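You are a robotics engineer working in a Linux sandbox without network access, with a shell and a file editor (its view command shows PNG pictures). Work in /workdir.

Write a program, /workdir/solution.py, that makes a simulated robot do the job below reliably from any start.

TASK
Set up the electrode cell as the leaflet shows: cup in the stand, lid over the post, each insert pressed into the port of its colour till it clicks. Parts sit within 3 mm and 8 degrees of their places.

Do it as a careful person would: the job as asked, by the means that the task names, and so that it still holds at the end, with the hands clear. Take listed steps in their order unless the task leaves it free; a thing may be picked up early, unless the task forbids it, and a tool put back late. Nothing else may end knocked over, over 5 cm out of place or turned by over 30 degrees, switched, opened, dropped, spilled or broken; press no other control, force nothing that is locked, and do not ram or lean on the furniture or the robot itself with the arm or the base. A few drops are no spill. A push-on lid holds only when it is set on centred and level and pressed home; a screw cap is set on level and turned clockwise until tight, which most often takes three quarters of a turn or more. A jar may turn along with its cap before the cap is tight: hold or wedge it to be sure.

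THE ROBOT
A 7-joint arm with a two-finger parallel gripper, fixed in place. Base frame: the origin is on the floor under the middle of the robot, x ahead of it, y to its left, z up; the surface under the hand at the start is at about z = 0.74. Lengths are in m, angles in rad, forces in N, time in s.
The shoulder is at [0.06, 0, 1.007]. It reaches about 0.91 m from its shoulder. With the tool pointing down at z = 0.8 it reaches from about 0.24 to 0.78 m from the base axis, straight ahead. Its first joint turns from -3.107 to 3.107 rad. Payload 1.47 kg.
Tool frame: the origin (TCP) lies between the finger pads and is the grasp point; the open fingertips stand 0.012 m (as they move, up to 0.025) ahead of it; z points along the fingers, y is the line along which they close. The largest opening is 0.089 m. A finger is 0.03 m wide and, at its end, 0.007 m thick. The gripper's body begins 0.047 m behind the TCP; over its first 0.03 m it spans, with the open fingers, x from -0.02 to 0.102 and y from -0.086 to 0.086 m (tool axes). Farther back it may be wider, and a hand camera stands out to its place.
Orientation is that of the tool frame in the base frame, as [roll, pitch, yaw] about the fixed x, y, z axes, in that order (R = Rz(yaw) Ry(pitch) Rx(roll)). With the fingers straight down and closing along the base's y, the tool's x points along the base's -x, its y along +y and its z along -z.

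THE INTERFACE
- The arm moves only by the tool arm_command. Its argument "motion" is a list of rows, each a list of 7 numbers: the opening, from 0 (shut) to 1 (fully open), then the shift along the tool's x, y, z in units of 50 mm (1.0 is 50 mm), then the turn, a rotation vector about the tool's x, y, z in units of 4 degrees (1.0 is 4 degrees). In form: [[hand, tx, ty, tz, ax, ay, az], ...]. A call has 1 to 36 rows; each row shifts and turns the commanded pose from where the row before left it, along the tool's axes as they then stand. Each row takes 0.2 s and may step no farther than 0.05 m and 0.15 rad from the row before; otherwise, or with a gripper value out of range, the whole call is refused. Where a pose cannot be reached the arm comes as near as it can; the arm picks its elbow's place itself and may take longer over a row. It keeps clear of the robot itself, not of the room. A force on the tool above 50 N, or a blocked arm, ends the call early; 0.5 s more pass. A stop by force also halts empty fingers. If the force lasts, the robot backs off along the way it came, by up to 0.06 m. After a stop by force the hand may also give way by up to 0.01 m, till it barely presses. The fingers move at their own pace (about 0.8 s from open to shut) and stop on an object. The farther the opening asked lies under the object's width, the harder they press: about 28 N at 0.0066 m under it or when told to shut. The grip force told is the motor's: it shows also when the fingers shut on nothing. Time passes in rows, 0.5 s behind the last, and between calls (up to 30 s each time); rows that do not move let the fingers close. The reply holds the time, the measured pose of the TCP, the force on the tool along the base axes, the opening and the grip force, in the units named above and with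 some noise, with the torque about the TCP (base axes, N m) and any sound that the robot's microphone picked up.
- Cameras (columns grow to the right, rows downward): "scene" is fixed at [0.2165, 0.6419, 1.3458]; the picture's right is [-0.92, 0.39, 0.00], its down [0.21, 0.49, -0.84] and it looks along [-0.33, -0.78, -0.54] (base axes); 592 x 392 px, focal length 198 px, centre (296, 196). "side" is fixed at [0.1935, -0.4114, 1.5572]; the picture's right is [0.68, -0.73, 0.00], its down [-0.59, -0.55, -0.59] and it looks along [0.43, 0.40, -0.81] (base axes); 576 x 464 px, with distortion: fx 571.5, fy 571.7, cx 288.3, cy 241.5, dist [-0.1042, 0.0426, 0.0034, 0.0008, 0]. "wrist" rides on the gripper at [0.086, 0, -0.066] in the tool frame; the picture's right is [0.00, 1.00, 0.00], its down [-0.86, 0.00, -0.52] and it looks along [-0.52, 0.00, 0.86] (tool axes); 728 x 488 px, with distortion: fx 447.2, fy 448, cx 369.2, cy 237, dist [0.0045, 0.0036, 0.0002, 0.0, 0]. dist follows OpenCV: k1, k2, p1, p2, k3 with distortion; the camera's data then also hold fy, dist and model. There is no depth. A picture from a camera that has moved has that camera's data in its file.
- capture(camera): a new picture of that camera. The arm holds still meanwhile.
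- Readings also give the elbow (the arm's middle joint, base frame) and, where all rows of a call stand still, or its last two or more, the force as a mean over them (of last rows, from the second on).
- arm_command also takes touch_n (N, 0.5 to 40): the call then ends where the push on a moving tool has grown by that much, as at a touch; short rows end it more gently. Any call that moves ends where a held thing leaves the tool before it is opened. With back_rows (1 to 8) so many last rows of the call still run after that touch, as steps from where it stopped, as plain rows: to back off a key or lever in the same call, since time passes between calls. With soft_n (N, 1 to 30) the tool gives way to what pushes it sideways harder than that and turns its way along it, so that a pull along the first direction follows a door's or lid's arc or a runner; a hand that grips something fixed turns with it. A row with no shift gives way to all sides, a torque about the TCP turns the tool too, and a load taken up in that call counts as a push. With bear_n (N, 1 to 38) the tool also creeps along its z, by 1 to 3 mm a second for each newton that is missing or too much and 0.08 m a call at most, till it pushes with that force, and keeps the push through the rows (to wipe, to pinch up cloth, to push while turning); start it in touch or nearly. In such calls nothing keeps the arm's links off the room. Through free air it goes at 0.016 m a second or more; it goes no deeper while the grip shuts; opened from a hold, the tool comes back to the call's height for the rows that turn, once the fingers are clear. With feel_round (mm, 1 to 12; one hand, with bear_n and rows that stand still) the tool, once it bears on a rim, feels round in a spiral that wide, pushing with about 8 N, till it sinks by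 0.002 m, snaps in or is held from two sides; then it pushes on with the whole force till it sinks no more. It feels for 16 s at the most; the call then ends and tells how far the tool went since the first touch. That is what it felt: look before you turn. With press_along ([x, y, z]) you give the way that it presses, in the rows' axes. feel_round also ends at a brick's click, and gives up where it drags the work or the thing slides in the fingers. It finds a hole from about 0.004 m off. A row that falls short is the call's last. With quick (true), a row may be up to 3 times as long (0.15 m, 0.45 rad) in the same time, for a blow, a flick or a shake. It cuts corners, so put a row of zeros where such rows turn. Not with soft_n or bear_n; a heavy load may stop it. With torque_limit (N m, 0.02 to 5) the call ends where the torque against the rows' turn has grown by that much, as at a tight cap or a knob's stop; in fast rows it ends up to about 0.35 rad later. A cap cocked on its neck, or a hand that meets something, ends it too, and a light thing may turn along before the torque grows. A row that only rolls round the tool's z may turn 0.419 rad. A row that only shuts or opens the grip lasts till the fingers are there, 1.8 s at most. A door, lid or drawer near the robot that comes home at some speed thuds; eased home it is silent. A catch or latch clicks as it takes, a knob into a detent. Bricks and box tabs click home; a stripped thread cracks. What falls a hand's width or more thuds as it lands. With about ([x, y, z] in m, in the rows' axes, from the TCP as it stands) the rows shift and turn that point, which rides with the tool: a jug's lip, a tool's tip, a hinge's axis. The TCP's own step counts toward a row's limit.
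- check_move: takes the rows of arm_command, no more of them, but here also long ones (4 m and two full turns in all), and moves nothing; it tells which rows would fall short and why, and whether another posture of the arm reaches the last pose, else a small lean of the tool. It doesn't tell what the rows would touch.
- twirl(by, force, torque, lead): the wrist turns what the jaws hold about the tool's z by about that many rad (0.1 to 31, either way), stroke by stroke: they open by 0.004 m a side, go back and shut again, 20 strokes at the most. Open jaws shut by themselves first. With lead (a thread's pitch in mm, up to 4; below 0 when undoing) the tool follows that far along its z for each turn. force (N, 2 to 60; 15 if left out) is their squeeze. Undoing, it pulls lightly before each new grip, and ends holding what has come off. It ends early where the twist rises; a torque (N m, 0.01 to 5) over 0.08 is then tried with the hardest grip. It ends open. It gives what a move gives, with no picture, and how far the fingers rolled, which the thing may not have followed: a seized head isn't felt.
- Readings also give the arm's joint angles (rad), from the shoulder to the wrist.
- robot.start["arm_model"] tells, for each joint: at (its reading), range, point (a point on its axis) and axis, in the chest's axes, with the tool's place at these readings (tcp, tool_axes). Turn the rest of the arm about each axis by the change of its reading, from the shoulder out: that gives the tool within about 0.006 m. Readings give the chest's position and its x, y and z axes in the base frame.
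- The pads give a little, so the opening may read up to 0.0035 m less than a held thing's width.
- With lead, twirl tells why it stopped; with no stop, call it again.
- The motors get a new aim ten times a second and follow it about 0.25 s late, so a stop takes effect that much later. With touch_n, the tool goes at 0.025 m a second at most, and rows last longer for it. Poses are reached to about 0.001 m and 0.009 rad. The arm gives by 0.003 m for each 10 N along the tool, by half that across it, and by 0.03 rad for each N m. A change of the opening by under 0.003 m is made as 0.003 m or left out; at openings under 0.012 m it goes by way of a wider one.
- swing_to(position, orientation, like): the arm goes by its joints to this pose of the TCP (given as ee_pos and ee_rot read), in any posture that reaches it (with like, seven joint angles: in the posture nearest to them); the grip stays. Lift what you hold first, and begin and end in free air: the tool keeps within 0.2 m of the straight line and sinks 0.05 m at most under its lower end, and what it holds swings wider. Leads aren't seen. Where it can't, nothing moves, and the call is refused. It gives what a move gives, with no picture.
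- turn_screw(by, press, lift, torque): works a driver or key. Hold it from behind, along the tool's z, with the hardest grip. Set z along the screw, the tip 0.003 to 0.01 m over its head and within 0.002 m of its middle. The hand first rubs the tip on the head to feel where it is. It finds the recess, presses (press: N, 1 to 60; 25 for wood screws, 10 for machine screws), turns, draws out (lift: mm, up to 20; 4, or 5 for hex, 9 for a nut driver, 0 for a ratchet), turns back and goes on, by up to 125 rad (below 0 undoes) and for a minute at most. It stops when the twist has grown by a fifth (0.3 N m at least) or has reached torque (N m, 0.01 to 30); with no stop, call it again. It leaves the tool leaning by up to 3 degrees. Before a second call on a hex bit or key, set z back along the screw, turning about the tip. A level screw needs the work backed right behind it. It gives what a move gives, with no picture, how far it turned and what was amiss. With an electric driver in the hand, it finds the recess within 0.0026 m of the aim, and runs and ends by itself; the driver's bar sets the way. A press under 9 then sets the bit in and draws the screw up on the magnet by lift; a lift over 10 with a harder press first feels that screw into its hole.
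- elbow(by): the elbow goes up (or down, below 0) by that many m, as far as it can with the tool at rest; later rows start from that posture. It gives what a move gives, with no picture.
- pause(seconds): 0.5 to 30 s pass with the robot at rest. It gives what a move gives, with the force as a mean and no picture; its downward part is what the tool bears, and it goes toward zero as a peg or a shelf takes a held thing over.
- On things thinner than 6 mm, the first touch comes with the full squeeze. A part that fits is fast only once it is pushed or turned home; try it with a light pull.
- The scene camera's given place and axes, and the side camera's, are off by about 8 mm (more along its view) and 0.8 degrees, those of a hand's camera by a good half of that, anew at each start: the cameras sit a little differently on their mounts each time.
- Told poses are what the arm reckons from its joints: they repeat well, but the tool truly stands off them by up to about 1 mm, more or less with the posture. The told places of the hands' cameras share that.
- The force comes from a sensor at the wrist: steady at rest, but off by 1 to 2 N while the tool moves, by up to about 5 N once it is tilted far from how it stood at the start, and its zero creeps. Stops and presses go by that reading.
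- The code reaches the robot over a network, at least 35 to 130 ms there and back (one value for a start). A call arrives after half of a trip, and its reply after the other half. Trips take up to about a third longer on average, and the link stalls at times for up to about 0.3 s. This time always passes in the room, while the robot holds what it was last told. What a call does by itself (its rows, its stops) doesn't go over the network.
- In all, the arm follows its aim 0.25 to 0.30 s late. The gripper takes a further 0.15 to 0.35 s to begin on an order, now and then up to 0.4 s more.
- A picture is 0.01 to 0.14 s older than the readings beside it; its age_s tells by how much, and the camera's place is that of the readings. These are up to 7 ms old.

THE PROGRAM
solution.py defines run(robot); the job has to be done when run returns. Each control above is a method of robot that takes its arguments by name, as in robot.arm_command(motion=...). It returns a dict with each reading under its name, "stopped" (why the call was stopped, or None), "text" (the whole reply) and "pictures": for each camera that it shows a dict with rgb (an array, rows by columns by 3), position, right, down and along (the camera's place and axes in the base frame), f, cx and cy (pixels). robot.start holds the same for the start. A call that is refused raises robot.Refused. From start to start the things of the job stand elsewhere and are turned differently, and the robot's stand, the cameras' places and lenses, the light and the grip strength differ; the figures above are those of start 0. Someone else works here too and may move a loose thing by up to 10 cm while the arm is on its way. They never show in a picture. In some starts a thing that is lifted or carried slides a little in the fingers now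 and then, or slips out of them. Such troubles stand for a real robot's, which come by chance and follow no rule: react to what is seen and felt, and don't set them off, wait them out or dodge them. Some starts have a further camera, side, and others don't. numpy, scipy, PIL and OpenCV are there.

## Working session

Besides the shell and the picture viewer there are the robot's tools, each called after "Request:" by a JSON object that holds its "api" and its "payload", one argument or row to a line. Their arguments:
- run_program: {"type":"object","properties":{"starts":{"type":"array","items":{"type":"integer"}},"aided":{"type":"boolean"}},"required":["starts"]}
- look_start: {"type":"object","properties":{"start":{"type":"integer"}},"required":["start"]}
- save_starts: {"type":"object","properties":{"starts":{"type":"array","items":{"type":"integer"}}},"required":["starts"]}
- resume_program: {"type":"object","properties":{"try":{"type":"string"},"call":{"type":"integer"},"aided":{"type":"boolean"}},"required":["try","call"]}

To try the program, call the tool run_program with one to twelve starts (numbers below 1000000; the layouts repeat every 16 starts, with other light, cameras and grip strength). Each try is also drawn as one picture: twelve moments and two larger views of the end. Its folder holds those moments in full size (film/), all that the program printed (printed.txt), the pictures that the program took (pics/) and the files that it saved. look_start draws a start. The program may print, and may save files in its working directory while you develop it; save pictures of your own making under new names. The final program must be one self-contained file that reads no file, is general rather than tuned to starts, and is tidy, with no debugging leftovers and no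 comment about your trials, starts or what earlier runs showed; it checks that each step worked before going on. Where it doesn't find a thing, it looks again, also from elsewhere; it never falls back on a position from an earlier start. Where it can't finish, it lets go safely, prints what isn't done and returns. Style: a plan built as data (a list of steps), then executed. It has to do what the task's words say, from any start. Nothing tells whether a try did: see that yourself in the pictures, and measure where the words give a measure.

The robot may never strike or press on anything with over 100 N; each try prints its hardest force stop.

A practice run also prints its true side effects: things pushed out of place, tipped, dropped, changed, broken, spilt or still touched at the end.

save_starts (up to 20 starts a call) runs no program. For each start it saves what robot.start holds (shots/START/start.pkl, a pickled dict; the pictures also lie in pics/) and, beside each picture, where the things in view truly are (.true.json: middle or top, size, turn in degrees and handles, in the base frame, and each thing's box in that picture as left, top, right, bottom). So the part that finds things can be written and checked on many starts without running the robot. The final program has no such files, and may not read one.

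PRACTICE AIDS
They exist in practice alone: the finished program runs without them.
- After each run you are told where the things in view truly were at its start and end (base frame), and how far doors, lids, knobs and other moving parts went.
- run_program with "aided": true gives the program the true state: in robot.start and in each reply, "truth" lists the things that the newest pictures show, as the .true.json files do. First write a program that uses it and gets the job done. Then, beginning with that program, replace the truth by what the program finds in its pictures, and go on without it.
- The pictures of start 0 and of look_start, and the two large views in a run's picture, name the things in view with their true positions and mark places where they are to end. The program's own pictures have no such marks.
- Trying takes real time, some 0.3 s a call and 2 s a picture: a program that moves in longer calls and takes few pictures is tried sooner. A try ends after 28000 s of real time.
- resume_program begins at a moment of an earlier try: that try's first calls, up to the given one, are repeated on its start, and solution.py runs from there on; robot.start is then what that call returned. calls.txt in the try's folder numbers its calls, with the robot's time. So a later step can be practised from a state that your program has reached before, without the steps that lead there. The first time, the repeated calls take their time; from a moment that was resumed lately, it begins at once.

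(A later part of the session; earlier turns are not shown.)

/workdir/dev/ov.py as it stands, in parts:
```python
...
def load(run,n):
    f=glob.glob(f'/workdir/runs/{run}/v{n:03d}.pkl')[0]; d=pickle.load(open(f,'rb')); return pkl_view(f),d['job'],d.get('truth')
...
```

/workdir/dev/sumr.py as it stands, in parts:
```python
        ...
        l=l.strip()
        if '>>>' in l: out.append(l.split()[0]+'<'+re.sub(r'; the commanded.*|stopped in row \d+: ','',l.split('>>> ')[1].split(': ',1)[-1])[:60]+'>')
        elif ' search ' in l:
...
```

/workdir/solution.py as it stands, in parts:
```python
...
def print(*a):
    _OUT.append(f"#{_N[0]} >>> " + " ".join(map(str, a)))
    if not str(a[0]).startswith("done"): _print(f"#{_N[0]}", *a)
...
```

```bash
cd /workdir && cp old/solution_021.py solution.py; awk '/^#441 >>>/{f=1} f' runs/030_start346/notes.txt | grep -v "None$" | sed 's/arm_c//; s/the commanded.*//; s/the force on the tool changed by as much as was asked/touch/' | awk '/loose black .* \[/{g=1} g' | cut -c1-175 | head -62; python3 - <<'E'
import pickle
L=pickle.load(open('/workdir/runs/030_start346/log.pkl','rb')); last=None
for i,(c,kw,r) in enumerate(L[:640]):
    s=[(t['name'][-7:],t['centre'],t['tilt']) for t in r.get('truth') or [] if t['name'] in('electrode holder','port stopper')]
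    if c=='capture' and len(s)==2 and s!=last and i>100: print(i+1,s); last=s
E
```

```text
#480 loose black 0.748 [618.3 2.9 752.9] h-153.7 z[-0.896 -0.443] s0.85/179
#480 approach ['black'] (131.30 -64.55 -197.52) 67.874 [611.8 5.4 778.4] h26.6 z[0.348 -0.079] (0.24 -2.96 0.17) 112.810
  .481 t836.9  36  p[0.5989, 0.0118, 0.9729] F[-0.8, -0.7, 0.8] w0.0887 g0.1 j7 2.295 
  .482 t838.7  6  p[0.6124, 0.0053, 0.9672] F[-0.62, -0.91, 0.75] w0.0887 g0.1 j7 2.831 
  .483 t845.1  30 ['touch_n=8'] p[0.6136, 0.0074, 0.8382] F[-0.9, -1.0, 1.8] w0.0887 g0.0 j7 3.044 {'stopped in row 29': 'touch; 
  .484 t846.9  6  p[0.6124, 0.0073, 0.9674] F[-0.86, -1.12, 0.74] w0.0887 g0.1 j7 2.803 
  .485 t848.1  3  p[0.6124, 0.005, 0.9665] F[-0.72, -1.0, 0.55] w0.0887 g0.1 j7 2.801 
#485 >>> black insert in its port: something is in the hand's way
  .486 t850.0  3  p[0.6124, 0.005, 0.9665] F[-0.72, -0.94, 0.61] w0.0304 g0.0 j7 2.801 
  .487 t856.4  30 ['touch_n=8'] p[0.6122, 0.0068, 0.8396] F[-0.7, -1.3, 0.7] w0.0304 g0.0 j7 3.037 {'stopped in row 28': 'touch; 
  .488 t858.2  6  p[0.612, 0.0047, 0.9676] F[-0.8, -1.31, 0.9] w0.0304 g0.0 j7 2.813 
#488 >>> black insert in its port: something is in the hand's way
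  .489 t859.4  3  p[0.6121, 0.0046, 0.9674] F[-0.66, -1.17, 0.84] w0.0304 g0.1 j7 2.813 
  .490 t866.2  30 ['touch_n=8'] p[0.6124, 0.0058, 0.8293] F[-0.54, -0.98, 0.82] w0.0304 g0.1 j7 3.04 
#491 track black [618.3 2.9 752.9] h-153.7 z[-0.896 -0.443] s0.00/84 [618.3 2.9 752.9] h-153.7 z[-0.896 -0.443] s0.00/84
  .492 t868.0  5  p[0.6121, 0.0057, 0.9485] F[-0.83, -0.91, 1.28] w0.0304 g0.2 j7 2.831 
  .493 t869.2  3  p[0.6121, 0.006, 0.9462] F[-0.61, -0.91, 0.85] w0.0304 g0.0 j7 2.819 
  .494 t874.4  23  p[0.5818, 0.0007, 1.0525] F[-0.81, -0.81, 0.68] w0.0304 g0.0 j7 -0.024 
  .495 t875.6  3  p[0.5818, 0.0007, 1.0524] F[-0.76, -0.82, 0.65] w0.0304 g0.0 j7 -0.024 
  .496 t877.5  3  p[0.5821, 0.0008, 1.0525] F[-0.71, -0.93, 0.75] w0.0887 g0.1 j7 -0.037 
  .498 t879.0  4  p[0.5783, -0.0618, 1.0528] F[-0.68, -1.27, 0.74] w0.0887 g0.1 j7 -0.019 
#499 loose black 0.748 [540.5 -4.7 745.4] h-4.9 z[0.996 -0.085] s1.00/178
#499 approach ['black'] (-30.01 58.84 -234.25) 176.433 [548.3 -3.0 768.5] h-5.0 z[0.155 -0.132] (0.27 -2.63 0.37) 2.558
  .500 t887.4  27  p[0.549, -0.0029, 0.9608] F[-0.41, -0.7, 0.94] w0.0887 g0.0 j7 -2.915 
  .501 t894.2  31 ['touch_n=8'] p[0.5495, -0.0032, 0.8182] F[-0.62, -0.73, 1.01] w0.0887 g0.2 j7 -2.813 
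#502 track black [541.5 -4.8 745.4] h-4.9 z[0.996 -0.086] s0.97/86 [541.5 -4.8 745.4] h-4.9 z[0.996 -0.086] s0.97/86
#502 approach ['black'] (0.11 0.08 0.25) 0.783 [549.6 -3.1 768.4] h-5.0 z[0.141 -0.131] (0.26 -2.66 0.39) 2.572
  .503 t895.7  3  p[0.5497, -0.0032, 0.8183] F[-0.7, -0.61, 1.05] w0.0887 g0.2 j7 -2.829 
  .504 t897.9  3  p[0.5497, -0.0032, 0.8183] F[-0.7, -0.66, 1.07] w0.0301 g0.1 j7 -2.829 
  .505 t902.2  24 ['touch_n=3'] p[0.5508, -0.0024, 0.7691] F[-0.9, -0.9, 1.9] w0.0301 g0.1 j7 -2.779 {'stopped in row 19': 'touch; 
#505 floor black True 1.923 (-0.90 -0.90 1.90)
  .506 t903.4  3  p[0.5504, -0.0021, 0.77] F[-0.73, -0.75, 0.92] w0.0301 g0.0 j7 -2.779 
  .507 t905.1  3  p[0.5504, -0.0022, 0.77] F[-0.67, -0.75, 0.9] w0.0128 g27.9 j7 -2.779 
  .508 t907.1  7  p[0.55, -0.0025, 0.8109] F[-0.65, -0.66, 0.83] w0.0128 g27.9 j7 -2.815 
#508 load black 0.090
  .509 t909.3  8  p[0.55, -0.0021, 0.9436] F[-0.84, -0.78, 1.07] w0.0128 g27.6 j7 -2.913 
  .510 t912.1  11  p[0.456, 0.1525, 0.9435] F[-0.7, -0.31, 1.01] w0.0128 g28.0 j7 -1.452 
  .511 t919.3  33 ['touch_n=8'] p[0.4569, 0.1509, 0.79] F[-0.64, -0.43, 1.03] w0.0128 g27.8 j7 -1.264 
  .512 t920.5  3  p[0.4561, 0.1529, 0.7893] F[-0.52, -0.51, 0.91] w0.0128 g28.3 j7 -1.258 
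  .513 t922.8  13 ['touch_n=3'] p[0.4564, 0.1526, 0.7689] F[-1.1, -0.5, 2.0] w0.0128 g28.0 j7 -1.218 {'stopped in row 9': 'touch; 
#513 set down black (0.56 0.34 -0.37) (0.30 -1.24 0.50)
  .514 t924.0  3  p[0.4565, 0.1525, 0.7689] F[-0.78, -0.42, 1.37] w0.0128 g27.3 j7 -1.218 
  .515 t925.8  3  p[0.4565, 0.1525, 0.7689] F[-0.71, -0.48, 1.24] w0.0295 g0.0 j7 -1.218 
  .516 t928.0  8  p[0.4525, 0.1605, 0.828] F[-0.77, -0.54, 1.08] w0.0295 g0.2 j7 -1.306 
  .517 t929.1  3  p[0.4525, 0.1605, 0.8279] F[-0.66, -0.42, 0.92] w0.0295 g0.0 j7 -1.306 
  .518 t930.9  6  p[0.4518, 0.1605, 0.9672] F[-0.7, -0.48, 1.4] w0.0295 g0.0 j7 -1.449 
  .519 t936.9  27  p[0.46, 0.1431, 0.9644] F[-0.41, 0.22, 0.77] w0.0295 g0.0 j7 1.477 
  .520 t943.9  32 ['touch_n=8'] p[0.4609, 0.1431, 0.8142] F[-0.28, 0.08, 0.78] w0.0295 g0.0 j7 1.578 
#521 track black [453.1 161.2 746.0] h-67.4 z[0.385 -0.923] s0.70/88 [452.6 162.4 746.0] h-67.5 z[0.383 -0.924] s0.76/88
#521 search black [452.6 162.4 746.0] h-67.5 z[0.383 -0.924] s0.76/88
#521 approach ['black'] (-0.96 1.59 1.24) 0.517 [459.9 144.7 765.4] h112.5 z[-0.003 0.006] (0.30 1.51 0.49) 0
  .522 t945.3  3  p[0.4604, 0.1449, 0.8155] F[-0.21, 0.14, 0.91] w0.0295 g0.0 j7 1.559 
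  .523 t949.6  24 ['touch_n=3'] p[0.4603, 0.1455, 0.7652] F[-0.5, 0.0, 1.7] w0.0295 g0.3 j7 1.63 {'stopped in row 19': 'touch; 
#523 floor black True 1.002 (-0.50 0.000 1.70)
  .524 t950.8  3  p[0.4601, 0.1454, 0.766] F[-0.35, 0.13, 0.99] w0.0295 g0.1 j7 1.627 
  .525 t952.6  3  p[0.4601, 0.1454, 0.766] F[-0.36, 0.11, 0.94] w0.0128 g27.6 j7 1.627 
  .526 t954.6  7  p[0.4598, 0.1454, 0.806] F[-0.38, 0.08, 0.76] w0.0128 g28.3 j7 1.569 
#526 load black 0.230
#527 slid? [452.2 162.5 787.2] h-67.3 z[0.386 -0.923] s0.35/57 [452.5 162.2 790.8] h-67.2 z[0.388 -0.922] s0.68/56
#527 slid? [452.5 162.2 790.8] h-67.2 z[0.388 -0.922] s0.68/56 [450.2 167.5 786.7] h-66.7 z[0.395 -0.918] s0.90/58
#527 hold black moved (-3.76 -0.31 0.22) (-0.16 -0.26 0.000) [-18.2 0.3 15.4] h179.8 z[1.000 -0.003] s0.68/56
  .528 t958.1  9  p[0.4595, 0.1453, 0.972] F[-0.41, 0.02, 1.15] w0.0128 g28.2 j7 1.468 
102 [('stopper', [0.631, -0.134, 0.846], 0), (' holder', [0.625, -0.062, 0.778], 0)]
106 [('stopper', [0.618, 0.003, 0.754], 90), (' holder', [0.625, -0.062, 0.778], 0)]
490 [('stopper', [0.541, -0.005, 0.747], 90), (' holder', [0.686, -0.067, 0.795], 50)]
520 [('stopper', [0.451, 0.166, 0.746], 90), (' holder', [0.686, -0.067, 0.795], 50)]
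526 [('stopper', [0.45, 0.167, 0.786], 90), (' holder', [0.686, -0.067, 0.795], 50)]
535 [('stopper', [0.691, 0.132, 0.862], 0), (' holder', [0.686, -0.067, 0.795], 50)]
539 [('stopper', [0.623, 0.125, 1.024], 64), (' holder', [0.686, -0.067, 0.795], 50)]
543 [('stopper', [0.686, 0.133, 0.867], 1), (' holder', [0.686, -0.067, 0.795], 50)]
559 [('stopper', [0.686, 0.132, 0.845], 0), (' holder', [0.686, -0.067, 0.795], 50)]
582 [('stopper', [0.686, 0.131, 0.844], 0), (' holder', [0.686, -0.067, 0.795], 50)]
```

```bash
cd /workdir; ls; wc -l src/*.py; cat src/4_job.py
```

```text
__pycache__
dev
old
pics
runs
shots
solution.py
src
start0
  178 src/1_geometry.py
  502 src/2_vision.py
  207 src/3_arm.py
  791 src/4_job.py
   65 src/9_dev.py
 1743 total


# ---------------------------------------------------------------- how each part is handled
# body: convex sets of points; rest_z: the height of its origin where it is kept; width: as
# the jaws read it; opening: the jaws round it; top, floor: the fingers take it between these
# heights, as deep as one of depths; twists: the ways the jaws may face, None for any; lift:
# what draws it clear; hovers: the heights over its seat from which the aim is checked.

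Part = namedtuple("Part", "body rest_z width opening top floor depths twists lift hovers",
                  defaults=[None] * 8)
ALL_ROUND = np.arange(24) * np.pi / 12
LEANS = (0, 0.15, 0.3, 0.45, 0.6, -0.15, -0.3)
PRESS_OPENING, PRESS_FORCE = 0.006, 44


def plate_points():
    side = np.linspace(-PLATE_HALF, PLATE_HALF, 12)
    return box(side, side + PLATE_SHIFT, (0,))


def rack_points():
    """The rack's top and its base, from the middle hole; x runs along the row."""
    top = box(np.linspace(-0.098, 0.098, 20), (-0.0145, 0, 0.0145), (-0.01,))
    base = box(np.linspace(-0.105, 0.105, 25), np.linspace(-0.04, 0.04, 10), (BOARD_HEIGHT - RACK_HEIGHT,))
    return np.vstack([top, base])


def insert_part(insert):
    body = [rod(HEAD_RADIUS, 0, insert.head), rod(0.002, insert.head, insert.head + insert.pin),
            rod(insert.stem_radius, -insert.stem, 0)]
    return Part(body, BENCH_Z + RACK_HEIGHT, 0.013, 0.021, insert.head, 0.002, (0.020, 0.016, 0.012, 0.009),
                None, insert.stem + 0.015, (insert.stem + 0.008,))


PARTS = {
    "stand": Part([plate_points(), rod(RING_OUTER, 0, RING_HEIGHT), rod(POST_RADIUS, 0, POST_HEIGHT, POST_OFFSET * Y)],
                  BENCH_Z + PLATE_HEIGHT),
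    "cup": Part([rod(CUP_RADIUS, -CUP_HEIGHT, 0)], BENCH_Z + BOARD_HEIGHT + CUP_HEIGHT,
                0.055, 0.072, 0, -0.045, (0.024,), None, 0.04, (0.11, 0.033)),
    "lid": Part([np.vstack([rod(LID_RADIUS, -LID_HEIGHT, 0), rod(TAB_RADIUS, -LID_FLANGE, 0, POST_OFFSET * Y)])],
                BENCH_Z + BOARD_HEIGHT + LID_HEIGHT, 0.058, 0.072, 0, -0.0165, (0.015, 0.012, 0.010, 0.008),
                [side + off for side in (np.pi / 2, -np.pi / 2) for off in (0, 0.2, -0.2, 0.38, -0.38)],
                0.04, (0.035,)),
    **{colour: insert_part(insert) for colour, insert in INSERTS.items()},
}

# A fallen part is first carried to a free spot, then taken again there and turned with the hand.
# middle, end: where along it the fingertips go for the one and the other; lean: of the hand before
# the turn; gap: from the fingertips to the floor; swing: the turn after which it is let go.
Rescue = namedtuple("Rescue", "middle end lean gap opening swing")
RESCUES = {
    "cup": Rescue(-0.035, -0.025, -0.35, 0.013, 0.08, np.pi / 2),
    "lid": Rescue(0, -0.011, -0.45, 0.001, 0.076, 1.85),
    **{colour: Rescue(part.head / 2, part.head + 0.003, 0, 0.001, 0.03, None) for colour, part in INSERTS.items()},
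}
# The leans of the hand over a fallen part, each with how far from the pads' middle the part then lies.
LOW_GRIPS = [(0, 0), (0, 0.009), (0, -0.009), (0.15, -0.003), (0.3, -0.009), (0.45, -0.011), (0.6, -0.011),
             (-0.15, 0.003), (-0.3, 0.009)]
# With no room at its sides, the stopper is taken by its ends: how much wider it is that way.
BY_ENDS = INSERTS["black"].head + INSERTS["black"].stem - PARTS["black"].width


def grips_of(part):
    """Each way to hold a part, as the tool's pose in the part's frame, with a cost."""
    fingers, grips = np.array(finger_boxes(part.width)), []
    for twist, lean, depth in itertools.product(part.twists or (0,), LEANS, part.depths):
        axes = hand_axes(twist, lean)
        behind = fingertip(part.width) - depth / 2 * np.cos(lean)
        grip = pose((part.top - depth / 2) * UP - behind * axes[:, 2], axes)
        if lowest(grip, fingers) >= part.floor:
            askew = abs(np.cos(twist)) if part.twists else 0
            grips.append((grip, 2 * abs(lean) + askew + 0.35 * (part.depths[0] / depth - 1) ** 2))
    return grips


def grip_on_fallen(name, place, axes, extra=0.0):
    """The tool's pose in a fallen part's frame, fingertips at that place as it lies and just over the floor."""
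    width = PARTS[name].width + extra
    tool = pose(place - (fingertip(width) - 0.005) * axes[:, 2], axes)
    return inverse(lying(name)) @ shifted(tool, (RESCUES[name].gap - lowest(tool, np.array(finger_boxes(width)))) * UP)


def grips_on_fallen(name, extra):
    """Each way to take a fallen part across its middle or, that much wider, by its ends, with a cost."""
    middle, twists = (0, (np.pi / 2, -np.pi / 2)) if extra else (RESCUES[name].middle, (0, np.pi))
    rolls, grips = (0,) if extra or name == "lid" else (0, 0.12, -0.12, 0.24, -0.24), []
    for (lean, aside), twist, roll in itertools.product(LOW_GRIPS, twists, rolls):
        axes = turn(roll * X) @ hand_axes(twist, lean)
        cost = 2 * abs(lean) + 30 * abs(aside) + 4 * abs(roll) + 1.2 * (extra > 0)
        grips.append((grip_on_fallen(name, middle * X - aside * axes[:, 0], axes, extra), cost))
    return grips


def presses_of(insert):
    """Each way to set the fingertips on an insert's head, astride its pin; leaning, they use a corner."""
    presses = []
    for lean in (0, 0.15, 0.3, 0.45):
        axes = hand_axes(0, lean)
        touch = np.array([-0.013 * (lean > 0), 0, fingertip(PRESS_OPENING)])
        presses.append((pose(insert.head * UP - axes @ touch, axes), 3 * lean))
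    return presses


def facings(name, frame, grip):
    """The tool poses of a grip on a part in this pose: all round it, if it is round."""
    return [frame @ spun(spin) @ grip for spin in ((0,) if PARTS[name].twists else ALL_ROUND)]


def hides(points, target, eye):
    """Whether any of these points, well above the target, lies by the line of sight to it."""
    offsets = points[points[:, 2] > target[2] + 0.012] - target
    return bool((np.linalg.norm(np.cross(offsets, unit(eye - target)), axis=1) < 0.007).any())


def penalty(share):
    """The cost of using up this share of a margin."""
    return max(share, 0) ** 2 + 20 * max(share - 1, 0)


def cheapest(options, near, liking=0.05):
    """The tool pose of least cost, with a liking for one that is turned as near is."""
    def total(option):
        angle = angle_between(option[0], near)
        return option[1] + liking * angle + min(angle, 0.1)

    return min(options, key=total)[0]


def is_sideways(tool):
    return tool[2, 2] > -0.7


# ---------------------------------------------------------------- what is known of the parts

# Places on the bench to look at when a part is missing: x, y and the camera's yaw.
LOOKOUTS = [(0.62, 0.33, 0), (0.66, 0.07, 0), (0.65, -0.19, 0), (0.70, -0.32, 0.9), (0.72, 0.0, 1.2), (0.68, 0.3, -1.2),
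            (0.52, 0.48, -0.9), (0.38, 0.3, -1.2), (0.42, 0.05, 0), (0.4, -0.2, 1.2), (0.48, -0.42, 0)]
# The yaws and leans from which a part's last place is looked at.
SIDES = [(0, 0.45), (1.3, -0.1), (2.5, -0.1), (-1.3, -0.1), (-2.5, -0.1)]
ABOVE_ALL = BENCH_Z + 0.2


class Bench:
    """Keeps track of the parts by the wrist camera, and moves the hand among them."""

    def __init__(self, robot):
        self.arm = Arm(robot)
        self.where, self.fell, self.seated = {}, {}, []
        self.rack, self.refuted, self.blocked, self.glimpses = np.zeros((0, 3)), [], [], []
        self.held = self.grasp = self.hold = None
        self.felt = False

    def body(self, name):
        frame = self.arm.tool @ self.hold if name == self.held else self.where[name]
        return [carry(frame, points) for points in PARTS[name].body]

    def outline(self, name):
        if name == "stand":
            return partial(stand_outline, empty="cup" not in self.seated)
        if name == "lid":
            return partial(lid_outline, filled=self.seated)
        return cup_outline if name == "cup" else partial(head_outline, name)

    def seat(self, name):
        """The pose in which a part belongs."""
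        if name in INSERTS:
            return self.where["lid"] @ port(name)
        stand = self.where["stand"]
        if name == "cup":
            return pose(carry(stand, CUP_HEIGHT * UP))
        place = np.array([*self.where["cup"][:2, 3], stand[2, 3] + CUP_HEIGHT + LID_FLANGE])
        post = carry(stand, POST_OFFSET * Y) - place
        return shifted(spun(np.arctan2(-post[0], post[1])), place)

    def opening_for(self, name):
        """How far the jaws open round a part: wider round an insert that has dropped back and may sway."""
        if has_fallen(self.where[name]):
            return RESCUES[name].opening
        return PARTS[name].opening + 0.016 * (name in INSERTS and name in self.fell)

    def riders(self, name):
        """The seated parts that stand on this one."""
        if name == "stand":
            return self.seated
        return self.seated[self.seated.index(name) + 1:] if name in self.seated and name not in INSERTS else []

    # ---- seeing

    def unhidden(self, name, view):
        """The view without the pixels in which a held or seated part stands before this one."""
        bodies = [points for rider in self.riders(name) if rider != "cup" for points in self.body(rider)[:2]]
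        return view.behind(bodies + (self.body(self.held) if self.held else []))

    def track(self, name, view):
        """Fits a part near where it was last seen."""
        if name not in self.where:
            return None
        outline, slack = self.outline(name), 0.9
        spread = {"stand": UPRIGHT, "cup": ROUND, "lid": FREE}.get(name, STANDING)
        if has_fallen(self.where[name]):
            outline, spread, slack = partial(fallen_outline, name), {"cup": ROLLED, "lid": FREE}.get(name, LYING), 1.8
        sightings = [fit([view], outline, self.where[name], spread, reaches, slack=slack)
                     for reaches in ((3, 2, 2), (9, 5, 3, 2))]
        note("track", name, *sightings)
        return best_of(sightings, 0.55, {"stand": 60, "lid": 100}.get(name, 35))

    def find_lying_cup(self, view, floor):
        """Glass is easily mistaken: the cup on its side counts once it shows in the same pose from two places."""
        glimpses = glimpse_lying_cups(view.behind(self.body("lid")), floor)
        agreed = [seen for seen in glimpses for camera, frame in self.glimpses
                  if distance(camera, view.camera) > 0.05 and distance(frame, seen.frame) < 0.008
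                  and angle_between(frame, seen.frame) < 0.2]
        self.glimpses += [(view.camera, seen.frame) for seen in glimpses]
        return best_of(agreed, 0, 0)

    def is_likely(self, name, frame):
        """Whether a part can be there: unlike a drawn one, an insert has the bench, the rack or the lid under it."""
        place = frame[:3, 3]
        if any(other == name and distance(frame, tried) < 0.015 for other, tried in self.refuted):
            return False
        if name not in INSERTS or place[2] < BENCH_Z + 0.05 or not len(self.rack):
            return place[0] > 0.25 and np.linalg.norm(place[:2]) < 0.87
        on_lid = distance(frame, self.where["lid"]) < 0.05 and place[2] > self.where["lid"][2, 3] - 0.01
        return on_lid or np.linalg.norm(self.rack - place, axis=1).min() < (0.03 if name in self.fell else 0.13)

    def search(self, name, view):
        """Looks for a part anywhere in the picture; one that has been lost may be at its seat or lie fallen."""
        finder = {"stand": partial(find_stand, outline=self.outline("stand")), "cup": find_cup,
                  "lid": find_lid}.get(name) or partial(find_standing, colour=name)
        chances = [(finder, PARTS[name].rest_z)]
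        if name in self.fell and name != "stand":
            chances.append((finder, self.seat(name)[2, 3]))
            if name in INSERTS:
                chances.insert(1, (partial(finder, spread=SWAYING), PARTS[name].rest_z))
            else:
                chances.append((self.find_lying_cup if name == "cup" else find_upturned_lid, BENCH_Z + 0.003))
        elif name in INSERTS and "lid" in self.where:
            view = view.behind(self.body("lid"))
        for find, z in chances:
            seen = find(view, z)
            if seen and self.is_likely(name, seen.frame):
                return seen
        return None

    def sight(self, name, view):
        """Looks for a part in one picture and notes where it is; tells whether it was there."""
        seen = self.track(name, self.unhidden(name, view))
        if name in self.seated:
            if not seen and self.sight("stand", view):
                seen = self.track(name, self.unhidden(name, view))
        elif not seen or seen.support < 0.8:
            found = self.search(name, self.unhidden(name, view))
            seen = best_of(filter(None, [seen, found]), 0.65, 0) or found
            note("search", name, seen)
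        if not seen:
            return False
        for rider in self.riders(name) if name != "cup" else []:
            self.where[rider] = seen.frame @ inverse(self.where[name]) @ self.where[rider]
        self.where[name] = seen.frame
        return True

    def look_at(self, x, y, yaw, lean=0.45):
        """A picture of this place on the bench, from high above all things."""
        arm = self.arm
        if arm.is_wound() and self.bottom(arm.tool)[2] > ABOVE_ALL - 0.02:
            arm.unwind()
        with suppress(Blocked):
            self.travel(self.raised(arm.viewpoint(np.array([x, y, BENCH_Z]), yaw, lean, 0.42), ABOVE_ALL))
        if not self.held and arm.opening < 0.06:
            arm.grip(FULL_OPENING)
        return arm.look()

    def sight_loose(self, name, view):
        """Looks for a lost insert on the bench, the rack and the lid, with a second picture from a little aside."""
        arm = self.arm
        self.where.pop(name, None)
        with suppress(Blocked):
            arm.go(turned_about(arm.aim, arm.shoulder, np.copysign(0.12, -arm.aim[1, 3]) * UP))
        views = [view, arm.look()]
        for floor in (BENCH_Z + 0.008, PARTS[name].rest_z, self.seat(name)[2, 3]):
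            seen = find_loose(views, floor, name) if distance(view.camera, views[1].camera) > 0.03 else None
            note("loose", name, floor, seen)
            if seen and self.is_likely(name, seen.frame):
                self.where[name] = seen.frame
                return True
        return False

    def locate(self, name):
        """Finds a part round its last place, else anywhere on the bench. Gives the view."""
        place = self.where.get(name, self.fell.get(name))
        last = [] if place is None else [(*place[:2, 3], *angles) for angles in SIDES]
        for lookout in last + LOOKOUTS:
            view = self.look_at(*lookout)
            if name in INSERTS and name in self.fell and self.sight_loose(name, view) or self.sight(name, view):
< truncated lines 311-487 >
...and not known:
                view, known = self.locate(name), True
            for other in names[1:]:
                self.sight(other, view)
            goal = cheapest(ways(), goal, liking)
            hover = shifted(goal, back())
            note("approach", names, 1000 * (hover - arm.tool)[:3, 3], np.degrees(angle_between(hover, arm.tool)), goal, arm.posture(goal), min(c for _, c in ways()))
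            near, aligned = (0.006, 0.08) if astray else (0.003, 0.03)
            if distance(hover, arm.tool) < near and angle_between(hover, arm.tool) < aligned:
                arm.move(hover)
                return goal
        raise Trouble(f"the {name} is seen in ever other places")


# ---------------------------------------------------------------- the job

# Views of the lid for calibration: yaw, lean, range and how far beside the lid the camera aims.
CALIBRATION_VIEWS = [(0, 0.3, 0.3, 0.13), (1.3, 0.65, 0.23, 0), (2.2, -0.2, 0.24, 0), (0, 0.6, 0.23, 0),
                     (0, 0.05, 0.22, 0), (-2.2, -0.2, 0.24, 0), (-1.3, 0.65, 0.23, 0), (0, 0.3, 0.3, -0.13)]
# Where a part is tried in turn when it does not go in: ahead of its seat and aside, as the jaws face.
TRIED_OFFSETS = [0 * X, 0 * X, *(0.0025 * spoke(np.radians([0, 180, 60, 240, 120, 300]))), 0.005 * X, -0.005 * X]


class Job(Bench):
    """The actions on the parts."""

    def __init__(self, robot):
        super().__init__(robot)
        self.clicked = []

    # ---- handling

    def pick(self, name):
        arm, part = self.arm, PARTS[name]
        if name in INSERTS and name not in self.where:
            arm.move(shifted(arm.aim, 0.04 * UP))
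            self.sight(name, arm.look())
        if name not in self.where:
            self.locate(name)

        def back():
            return 0.05 * (UP if has_fallen(self.where[name]) else self.where[name][:3, 2])

        arm.grip(self.opening_for(name))
        goal = self.approach([name], partial(self.ways_to_pick, name), back)
        hover, fallen = shifted(goal, back()), has_fallen(self.where[name])
        extra = BY_ENDS * (name == "black" and abs(goal[:3, 1] @ self.where[name][:3, 2]) > 0.7)
        width, opening = part.width + extra, self.opening_for(name) + extra
        if abs(arm.opening - opening) > 0.003:
            arm.grip(opening)
        if not (self.feel_for_floor(name, goal, width) if fallen and name != "cup" else not arm.feel_to(goal, 4)):
            self.blocked.append(goal)
            arm.go(hover)
            raise Trouble(f"the hand met something on its way to the {name}")
        rest = arm.force
        arm.grip(0)
        if abs(arm.opening - width) > 0.004:
            self.blocked.append(goal)
            self.refuted.append((name, self.where[name]))
            arm.grip(opening)
            arm.go(hover)
            raise Trouble(f"the fingers did not close on the {name}")
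        hold = inverse(arm.tool) @ self.where[name]
        if not part.twists and not extra:
            across, along = np.copysign(1, hold[1, 1]) * Y, unit(hold[:3, 2] * (1, 0, 1))
            hold[:3, :3] = np.column_stack([np.cross(across, along), across, along])
        hold[1, 3] = 0
        self.held, self.grasp, self.hold, self.felt = name, hold, hold, False
        if name in INSERTS and name not in self.fell:
            self.rack = np.vstack([self.rack, self.where[name][:3, 3] - 0.01 * UP])
        arm.go(shifted(arm.aim, (0.04 if fallen else part.lift) * UP), 0.01)
        note("load", name, rest[2] - arm.force[2])
        if name in INSERTS and not fallen and rest[2] - arm.force[2] > 1.5 and self.still_holding():
            self.blocked.append(goal)
            arm.feel_to(goal, 6)
            self.let_go(opening, 0.05 * UP)
            raise Trouble(f"the {name} insert takes something along")
        if not fallen or name in INSERTS and self.at_work_spot(name):
            self.measure_hold(arm.look())

    def feel_for_floor(self, name, goal, width):
        """Sets the open fingertips on what a fallen part lies on and backs off; tells whether that was near."""
        arm, rescue = self.arm, RESCUES[name]
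        closing = fingertip(width) - fingertip(arm.opening)
        met = arm.feel_to(shifted(goal, -0.015 * UP), 3, 0.003)
        rise = (rescue.gap + closing * -goal[2, 2]) * met
        off = arm.tool[2, 3] + rise - goal[2, 3]
        note("floor", name, met, 1000 * off, arm.force)
        if off > 0.012:
            return False
        self.where[name] = shifted(self.where[name], off * UP)
        arm.move(shifted(arm.aim, rise * UP))
        return True

    def let_go(self, opening, away):
        """Opens round the held part and draws away from it."""
        arm, name = self.arm, self.held
        arm.release(opening)
        in_port = name in INSERTS and name in self.seated
        self.where[name], self.held = self.seat(name) if in_port else arm.tool @ self.hold, None
        arm.go(shifted(arm.aim, away), 0.01)

    def set_down(self, frame, opening):
        """Sets the held part on the bench, turned as this frame; an insert crosswise if the wrist asks it."""
        goal = frame @ inverse(self.hold)
        if self.held in INSERTS and abs(self.arm.posture(goal).roll) > 2.6:
            goal = turned_about(goal, frame[:3, 3], np.pi / 2 * UP)
        goal = shifted(goal, (BENCH_Z - self.bottom(goal)[2]) * UP)
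        self.travel(shifted(goal, 0.02 * UP), ABOVE_ALL - 0.06)
        self.arm.feel_to(shifted(goal, -0.012 * UP), 3, 0.003)
        note("set down", self.held, 1000 * (self.arm.tool - goal)[:3, 3], self.arm.posture(goal))
        self.let_go(max(opening, self.arm.opening + 0.015), -0.06 * goal[:3, 2])

    def fetch(self, name):
        """Takes a part so that it can go into its place; one that has fallen is righted first."""
        for _ in range(6):
            if self.held != name:
                self.pick(name)
            if not has_fallen(self.where[name]):
                return
            spot, rescue = self.work_spot(name), RESCUES[name]
            if not self.at_work_spot(name):
                self.set_down(spot @ lying(name), rescue.opening)
            elif name in INSERTS:
                return
            else:
                self.set_down(spot @ pose(rotation=turn(-rescue.swing * Y)) @ lying(name), FULL_OPENING)
                self.lose(name)
        raise Trouble(f"the {name} could not be righted")

    def lower(self, goal):
        """Lowers the held part toward its seat; tells whether it came to rest there."""
        arm, rest, clicks = self.arm, self.arm.force, self.arm.clicks
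        for _ in range(4):
            met = arm.feel_to(shifted(arm.aim, (goal[2, 3] - 0.015 - arm.aim[2, 3]) * UP), 3.5, 0.003)
            before = arm.tool
            note("lower", 1000 * (arm.tool - goal)[:3, 3], met)
            if met:
                arm.press(rest, 8, 0.003)
            note("lower", 1000 * (arm.tool - goal)[:3, 3], arm.force - rest)
            if not met or arm.clicks > clicks or before[2, 3] - arm.tool[2, 3] < 0.002:
                break
        return met and arm.tool[2, 3] - goal[2, 3] < (0.008 if self.held in INSERTS else 0.004)

    def take_touch(self):
        """An insert's tip has met the lid beside its port: that tells how far down it sits in the fingers."""
        frame = self.arm.tool @ self.hold
        gap = carry(frame, -INSERTS[self.held].stem * UP)[2] - self.where["lid"][2, 3]
        note("touch", gap * 1000)
        if abs(gap) < 0.012:
            self.grasp = self.hold = inverse(self.arm.tool) @ shifted(frame, -gap * UP)
            self.felt = True

    def place(self, name):
        arm, part, bases = self.arm, PARTS[name], {"cup": ["stand"], "lid": ["stand", "cup"]}.get(name, ["lid"])
        for number, offset in enumerate(TRIED_OFFSETS):
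            for height in part.hovers[-1:] if number else part.hovers:
                goal = self.approach(bases, partial(self.ways_to_place, name), lambda: height * UP, number > 0)
            goal = shifted(goal, turn(heading(goal) * UP) @ offset)
            hover, clicks = shifted(goal, height * UP), arm.clicks
            if offset.any():
                arm.move(hover)
            if self.lower(goal):
                self.seated.append(name)
                self.clicked += [name] * (arm.clicks > clicks)
                return self.let_go(part.opening, 0.05 * UP)
            if name in INSERTS:
                self.take_touch()
            arm.go(hover, 0.01)
        raise Trouble(f"the {name} does not go into its place")

    def in_place(self, name):
        """Looks whether the cup or the lid sits as it should."""
        view = self.arm.look()
        seen = self.sight(name, view if self.sight("stand", view) else self.locate("stand"))
        off = inverse(self.seat(name)) @ self.where[name]
        note("in place", name, seen, *_change(np.eye(4), off))
        square = tilt(off) < 0.13 if name == "cup" else tilt(off) < 0.08 and abs(heading(off)) < 0.1
        return seen and square and np.linalg.norm(off[:3, 3]) < 0.003

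    def take_stock(self, views):
        for name in PARTS:
            seen = best_of(filter(None, [self.search(name, view) for view in views]), 0, 0)
            note("stock", name, seen)
            if seen:
                self.where[name] = seen.frame

    def calibrate_camera(self):
        arm, views, lids, told = self.arm, [], [], self.arm.mount.seat
        for yaw, lean, range_, beside in CALIBRATION_VIEWS:
            point = self.where["lid"][:3, 3]
            self.travel(arm.viewpoint(point + beside * spoke(arm.bearing(point) + np.pi / 2), yaw, lean, range_))
            view = arm.look()
            if self.sight("lid", view):
                views.append(view)
                lids.append(self.where["lid"])
        seen = calibrate(views, lids) if len(views) >= 6 else None
        note("mount", inverse(told) @ arm.mount.seat, seen)
        if not seen or seen.support < 0.6:
            arm.mount.seat = told
            raise Trouble("the views of the lid do not agree")
        return seen.frame

    # ---- the steps

    def get_bearings(self):
        """Finds all parts and, on the lid, how the camera sits on the hand."""
        self.arm.raise_elbow()
        views = [self.look_at(*lookout) for lookout in LOOKOUTS[:3]]
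        self.take_stock(views)
        if "lid" not in self.where:
            self.locate("lid")
        lid = self.calibrate_camera()
        self.take_stock(views)
        self.where["lid"] = lid
        for name in PARTS:
            if name not in self.where:
                self.locate(name)
        first, last = self.where["black"][:3, 3], self.where["green"][:3, 3]
        along = unit(last - first)
        self.rack = (first + last) / 2 + rack_points() @ np.array([along, np.cross(UP, along), UP])

    def put(self, name):
        """Puts a part in its place."""
        if name not in self.seated:
            self.fetch(name)
            self.place(name)
        if name not in INSERTS and not self.in_place(name):
            self.seated.remove(name)
            self.lose(name)
            raise Trouble(f"the {name} does not sit as it should")

    def press_home(self, colour):
        """Presses a seated insert with the fingertips till it clicks."""
        arm = self.arm
        self.put(colour)
        if colour in self.clicked:
            return
        arm.grip(PRESS_OPENING)
        goal = self.approach(["lid"], partial(self.ways_to_press, colour), lambda: 0.035 * UP)
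        hover, rest, clicks = shifted(goal, 0.035 * UP), arm.force, arm.clicks
        met = arm.feel_to(shifted(goal, -0.005 * UP), 3.5, 0.003)
        note("press", colour, 1000 * (arm.tool - goal)[:3, 3], met)
        if met and arm.tool[2, 3] - goal[2, 3] < 0.008:
            arm.press(rest, PRESS_FORCE, 0.01)
        note("press", colour, 1000 * (arm.tool - goal)[:3, 3], arm.force - rest, arm.clicks - clicks)
        if arm.reading["finger_force"] > 5:
            arm.release(PARTS[colour].opening)
        arm.go(hover, 0.01)
        if not met:
            self.seated.remove(colour)
            self.lose(colour)
        if arm.clicks == clicks:
            raise Trouble(f"the {colour} insert did not click")
        self.clicked.append(colour)

    def withdraw(self):
        """Takes the hand clear and has a last look at the cell."""
        self.arm.grip(FULL_OPENING)
        self.look_at(*self.where["stand"][:2, 3], 0)
        if not self.in_place("lid"):
            raise Trouble("the lid is not seen in its place")

    # ---- after trouble

    def regroup(self, trouble):
        """Where the arm did not get through, it notes the pose, draws up and back and takes its usual posture."""
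        arm = self.arm
        self.still_holding()
        if isinstance(trouble, Blocked):
            self.blocked.append(arm.tool)
            with suppress(Trouble):
                arm.go(self.raised(arm.aim, ABOVE_ALL))
                arm.go(shifted(arm.aim, min(0.5 - arm.aim[0, 3], 0) * X))
            if self.bottom(arm.tool)[2] > ABOVE_ALL - 0.02:
                arm.unwind()

    def give_up(self):
        """Sets a held part down, where it was taken from or else on the bench, and takes the hand clear."""
        arm, name = self.arm, self.held
        if self.still_holding():
            part, frame = PARTS[name], self.where[name]
            if has_fallen(frame):
                self.set_down(self.work_spot(name) @ lying(name), RESCUES[name].opening)
            else:
                tools = facings(name, frame, inverse(self.hold))
                goal = cheapest(self.rated(tools, part.opening, part.lift, name), arm.aim)
                self.travel(shifted(goal, part.lift * UP))
                arm.feel_to(shifted(goal, -0.015 * UP), 3.5, 0.003)
                self.let_go(part.opening, 0.05 * UP)
        arm.go(self.raised(arm.aim, ABOVE_ALL))


Step = namedtuple("Step", "goal action arguments")
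PLAN = [
    Step("parts found and camera calibrated", Job.get_bearings, ()),
    Step("cup in the stand", Job.put, ("cup",)),
    Step("lid over the post", Job.put, ("lid",)),
    *[step for colour in INSERTS for step in (Step(f"{colour} insert in its port", Job.put, (colour,)),
                                              Step(f"{colour} insert clicked home", Job.press_home, (colour,)))],
    Step("hand clear and cell checked", Job.withdraw, ()),
]
TRIES = 10


def run(robot):
    job = Job(robot)
    for number, step in enumerate(PLAN):
        for _ in range(TRIES):
            try:
                step.action(job, *step.arguments)
                print(f"done: {step.goal}")
                break
            except Trouble as trouble:
                print(f"{step.goal}: {trouble}")
                job.regroup(trouble)
        else:
            print("not done: " + "; ".join(left.goal for left in PLAN[number:]))
            with suppress(Trouble):
                job.give_up()
            return
```

```bash
cd /workdir; cat src/3_arm.py
```

```text
# ---------------------------------------------------------------- the arm

FULL_OPENING = 0.0888
UPPER_ARM, FOREARM, FOREARM_SKEW = 0.2977, 0.3512, 0.2225
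WRIST_BACK, WRIST_ASIDE = 0.247, 0.076
Posture = namedtuple("Posture", "spare roll bend")


def hand_axes(yaw, lean=0.0):
    """Fingers down, the camera's side toward yaw, the fingertips leaning that way by lean."""
    return turn(yaw * UP) @ turn(-lean * Y) @ np.diag([1.0, -1.0, -1.0])


def hand_boxes(opening):
    """The whole hand as boxes in the tool frame: fingers, their links, body, camera and wrist."""
    inner, back = opening / 2, fingertip(opening) - 0.05
    links = [((-0.02, 0.02), span, (-0.05, back)) for span in ((-inner - 0.042, -inner), (inner, inner + 0.042))]
    body = [((-0.022, 0.04), (-0.086, 0.086), (-0.077, -0.047)), ((-0.04, 0.04), (-0.086, 0.086), (-0.2, -0.077))]
    camera, wrist = ((0, 0.104), (-0.045, 0.045), (-0.2, -0.047)), ((-0.05, 0.05), (-0.05, 0.05), (-0.33, -0.12))
    return np.array(finger_boxes(opening) + links + body + [camera, wrist])


def trouble_at(stop):
    kind = Trouble if "left the tool" in stop else Blocked
    return kind(f"the hand was stopped on its way: {stop}")


def clearance(tool, boxes, points):
    """The least distance from the hand to any of these points."""
    if not len(points):
        return 1.0
    local = carry(inverse(tool), points)[:, None]
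    outside = np.maximum(boxes[:, :, 0] - local, local - boxes[:, :, 1])
    return float((np.linalg.norm(np.maximum(outside, 0), axis=2) + np.minimum(outside.max(2), 0)).min())


def lowest(tool, boxes):
    """The height of the hand's lowest corner."""
    return float(tool[2, 3] + (boxes * tool[2, :3, None]).min(2).sum(1).min())


class Arm:
    """Moves the tool to poses in the base frame and keeps the latest readings."""

    def __init__(self, robot):
        self.robot, self.reading = robot, robot.start
        self.shoulder = np.add(robot.start["chest position"], robot.start["arm_model"]["point"][0])
        self.aim, self.hand, self.clicks = self.tool, 1.0, 0
        self.mount = Mount(robot.start["pictures"]["wrist"], self.tool)

    @property
    def tool(self):
        return pose(self.reading["ee_pos"], Rotation.from_euler("xyz", self.reading["ee_rot"]).as_matrix())

    @property
    def opening(self):
        return self.reading["grip_width"]

    @property
    def force(self):
        return np.array(self.reading.get("mean force", self.reading["force"]), float)

    def look(self):
        return View(self.robot.capture(camera="wrist")["pictures"]["wrist"], self.mount, self.tool, self.opening)

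    def bearing(self, point):
        return float(np.arctan2(*(point - self.shoulder)[1::-1]))

    def posture(self, tool):
        """With the elbow up: how much farther the arm could stretch, the last joint's angle, and
        the least angle between hand and forearm while the hand leans over from straight down."""
        along = tool[:3, 2]
        flange = tool[:3, 3] - WRIST_BACK * along - self.shoulder
        forearm, usual = flange, turn_onto(-UP, along) @ spoke(self.bearing(tool[:3, 3]))
        for _ in range(2):
            aside = unit(forearm - (forearm @ along) * along)
            aside *= np.copysign(1, aside @ usual)
            wrist = flange - WRIST_ASIDE * aside
            span = np.linalg.norm(wrist)
            cosine = (span ** 2 + FOREARM ** 2 - UPPER_ARM ** 2) / (2 * span * FOREARM)
            dip = np.arccos(np.clip(cosine, -1, 1)) + FOREARM_SKEW
            forearm = turn(dip * unit(np.cross(UP, wrist))) @ wrist
        roll = np.arctan2(np.cross(aside, tool[:3, 0]) @ along, aside @ tool[:3, 0])
        bend = np.arccos((unit(np.linspace(-UP, along, 6)) @ unit(forearm)).max())
        return Posture(UPPER_ARM + FOREARM - span, roll, bend)

    def strain(self, tool):
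        """0 for an easy pose, rising toward the limits of stretch, roll and bend, 1 or more beyond them."""
        spare, roll, bend = self.posture(tool)
        return max((0.03 - spare) / 0.024, (abs(roll) - 2.3) / 0.5, (0.35 - bend) / 0.2, 0.0)

    def within_reach(self, tool, pivot):
        """The pose, tipped about the pivot as little as the arm's reach and the wrist's bend ask."""
        axis = spoke(self.bearing(pivot) - np.pi / 2)
        for tip in sorted(np.arange(-12, 18) * 0.04, key=abs):
            option = turned_about(tool, pivot, tip * axis)
            spare, _, bend = self.posture(option)
            if spare > 0.015 and bend > 0.3:
                return option
        return tool

    def viewpoint(self, point, yaw, lean, range_):
        """The tool pose that shows the point in mid-picture; yaw is counted from straight outward."""
        axes = hand_axes(self.bearing(point) + yaw, lean)
        focus = carry(self.mount.seat, np.array([0, -0.08, 1]) * range_)
        return self.within_reach(pose(point - axes @ focus, axes), point)

    def raise_elbow(self):
        with suppress(self.robot.Refused):
            self.reading = self.robot.elbow(by=0.2)
        self.aim = self.tool

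    def is_wound(self):
        return abs(self.reading["joint angles"][0] - self.bearing(self.tool[:3, 3])) > 1.5

    def unwind(self):
        """Goes by the joints to the usual posture, high over the bench: elbow up, wrist bent down."""
        with suppress(self.robot.Refused):
            self.reading = self.robot.swing_to(position=[0.45, 0.0, 1.15], orientation=[np.pi, 0.0, 0.0],
                                               like=[0.0, 0.0, 0.0, 1.8, 0.0, 1.3, 0.0])
        self.aim = self.tool

    def rows_to(self, target, step):
        """Rows along the straight line, turning the way round that the last joint allows."""
        start = self.aim
        roll_now = self.reading["joint angles"][6]
        roll_then = np.clip(self.posture(target).roll + wrap(roll_now - self.posture(start).roll) / 2, -np.pi, np.pi)
        wanted = roll_then - roll_now + self.bearing(start[:3, 3]) - self.bearing(target[:3, 3])
        swing = turn_vector(turn_onto(start[:3, 2], target[:3, 2]))
        roll = wanted + wrap(heading(inverse(pose(rotation=turn(swing)) @ start) @ target) - wanted)
        shift = target[:3, 3] - start[:3, 3]
        count = max(1, int(np.ceil(max(np.linalg.norm(shift) / step, np.hypot(roll, np.linalg.norm(swing)) / 0.13))))
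        axes = [turn(swing * i / count) @ start[:3, :3] @ turn(roll * UP * i / count) for i in range(count + 1)]
        return [[self.hand, *(shift @ a / count / 0.05), *(turn_vector(a.T @ b) / np.radians(4))]
                for a, b in zip(axes, axes[1:])]

    def still(self, count):
        return [[self.hand, 0, 0, 0, 0, 0, 0]] * count

    def send(self, rows, **options):
        """Runs the rows; tells why they were stopped, if they were."""
        for first in range(0, len(rows), 36):
            motion = [[float(v) for v in row] for row in rows[first:first + 36]]
            try:
                self.reading = self.robot.arm_command(motion=motion, **options)
            except self.robot.Refused as refusal:
                raise Trouble(f"a move was refused: {refusal}") from refusal
            self.clicks += any(sound in str(self.reading.get("heard")) for sound in ("snap", "click"))
            if self.reading["stopped"] or "out of reach" in self.reading["text"]:
                self.aim = self.tool
                return self.reading["stopped"] or "out of reach"
        return None

    def move(self, target, step=0.04, **options):
        """Moves in a straight line; tells why it did not arrive, if it did not."""
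        stop = self.send(self.rows_to(target, step) + self.still(2), **options)
        if stop is None:
            self.aim = target
        return stop

    def go(self, target, step=0.04):
        """Moves through free air and corrects what is left; it is trouble not to arrive."""
        for _ in range(3):
            stop = self.move(target, step) if self.aim is not target else None
            if stop and "reach" not in stop:
                raise trouble_at(stop)
            if np.linalg.norm(self.force) > 12:
                raise Blocked("the hand has met something")
            if distance(self.tool, target) < 0.0015 and angle_between(self.tool, target) < 0.012:
                self.aim = halfway(target, self.tool)
                return
            self.aim = self.tool
        if distance(self.tool, target) > 0.004 or angle_between(self.tool, target) > 0.03:
            raise Blocked("the hand did not get to its place")

    def feel_to(self, target, force, step=0.004):
        """Moves slowly; tells whether it met something on the way."""
        start = self.aim
        stop = self.move(target, step, touch_n=force)
        if stop and "as was asked" not in stop:
            raise trouble_at(stop)
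        if stop and angle_between(start, target) < 0.002:
            way = unit(target[:3, 3] - start[:3, 3])
            self.aim = shifted(start, way * ((self.tool[:3, 3] - start[:3, 3]) @ way))
        return stop is not None

    def press(self, rest, force, depth):
        """Pushes straight down in small steps, without side load, till a click, that force or that depth."""
        start, clicks = self.tool, self.clicks
        for _ in range(40):
            load, drift = self.force - rest, self.tool[:3, 3] - start[:3, 3]
            if self.clicks > clicks or load[2] > force or -drift[2] > depth:
                return
            aside = (0.0002 * load - 0.4 * drift) * (1, 1, 0)
            if self.move(shifted(self.aim, aside - 0.001 * UP)):
                return

    def grip(self, opening):
        self.hand = float(np.clip(opening / FULL_OPENING, 0, 1))
        self.send(self.still(3))

    def release(self, opening):
        """Takes the downward load off the fingers, then opens them."""
        self.move(shifted(self.aim, (self.tool[2, 3] - self.aim[2, 3]) * UP))
        self.grip(opening)
```

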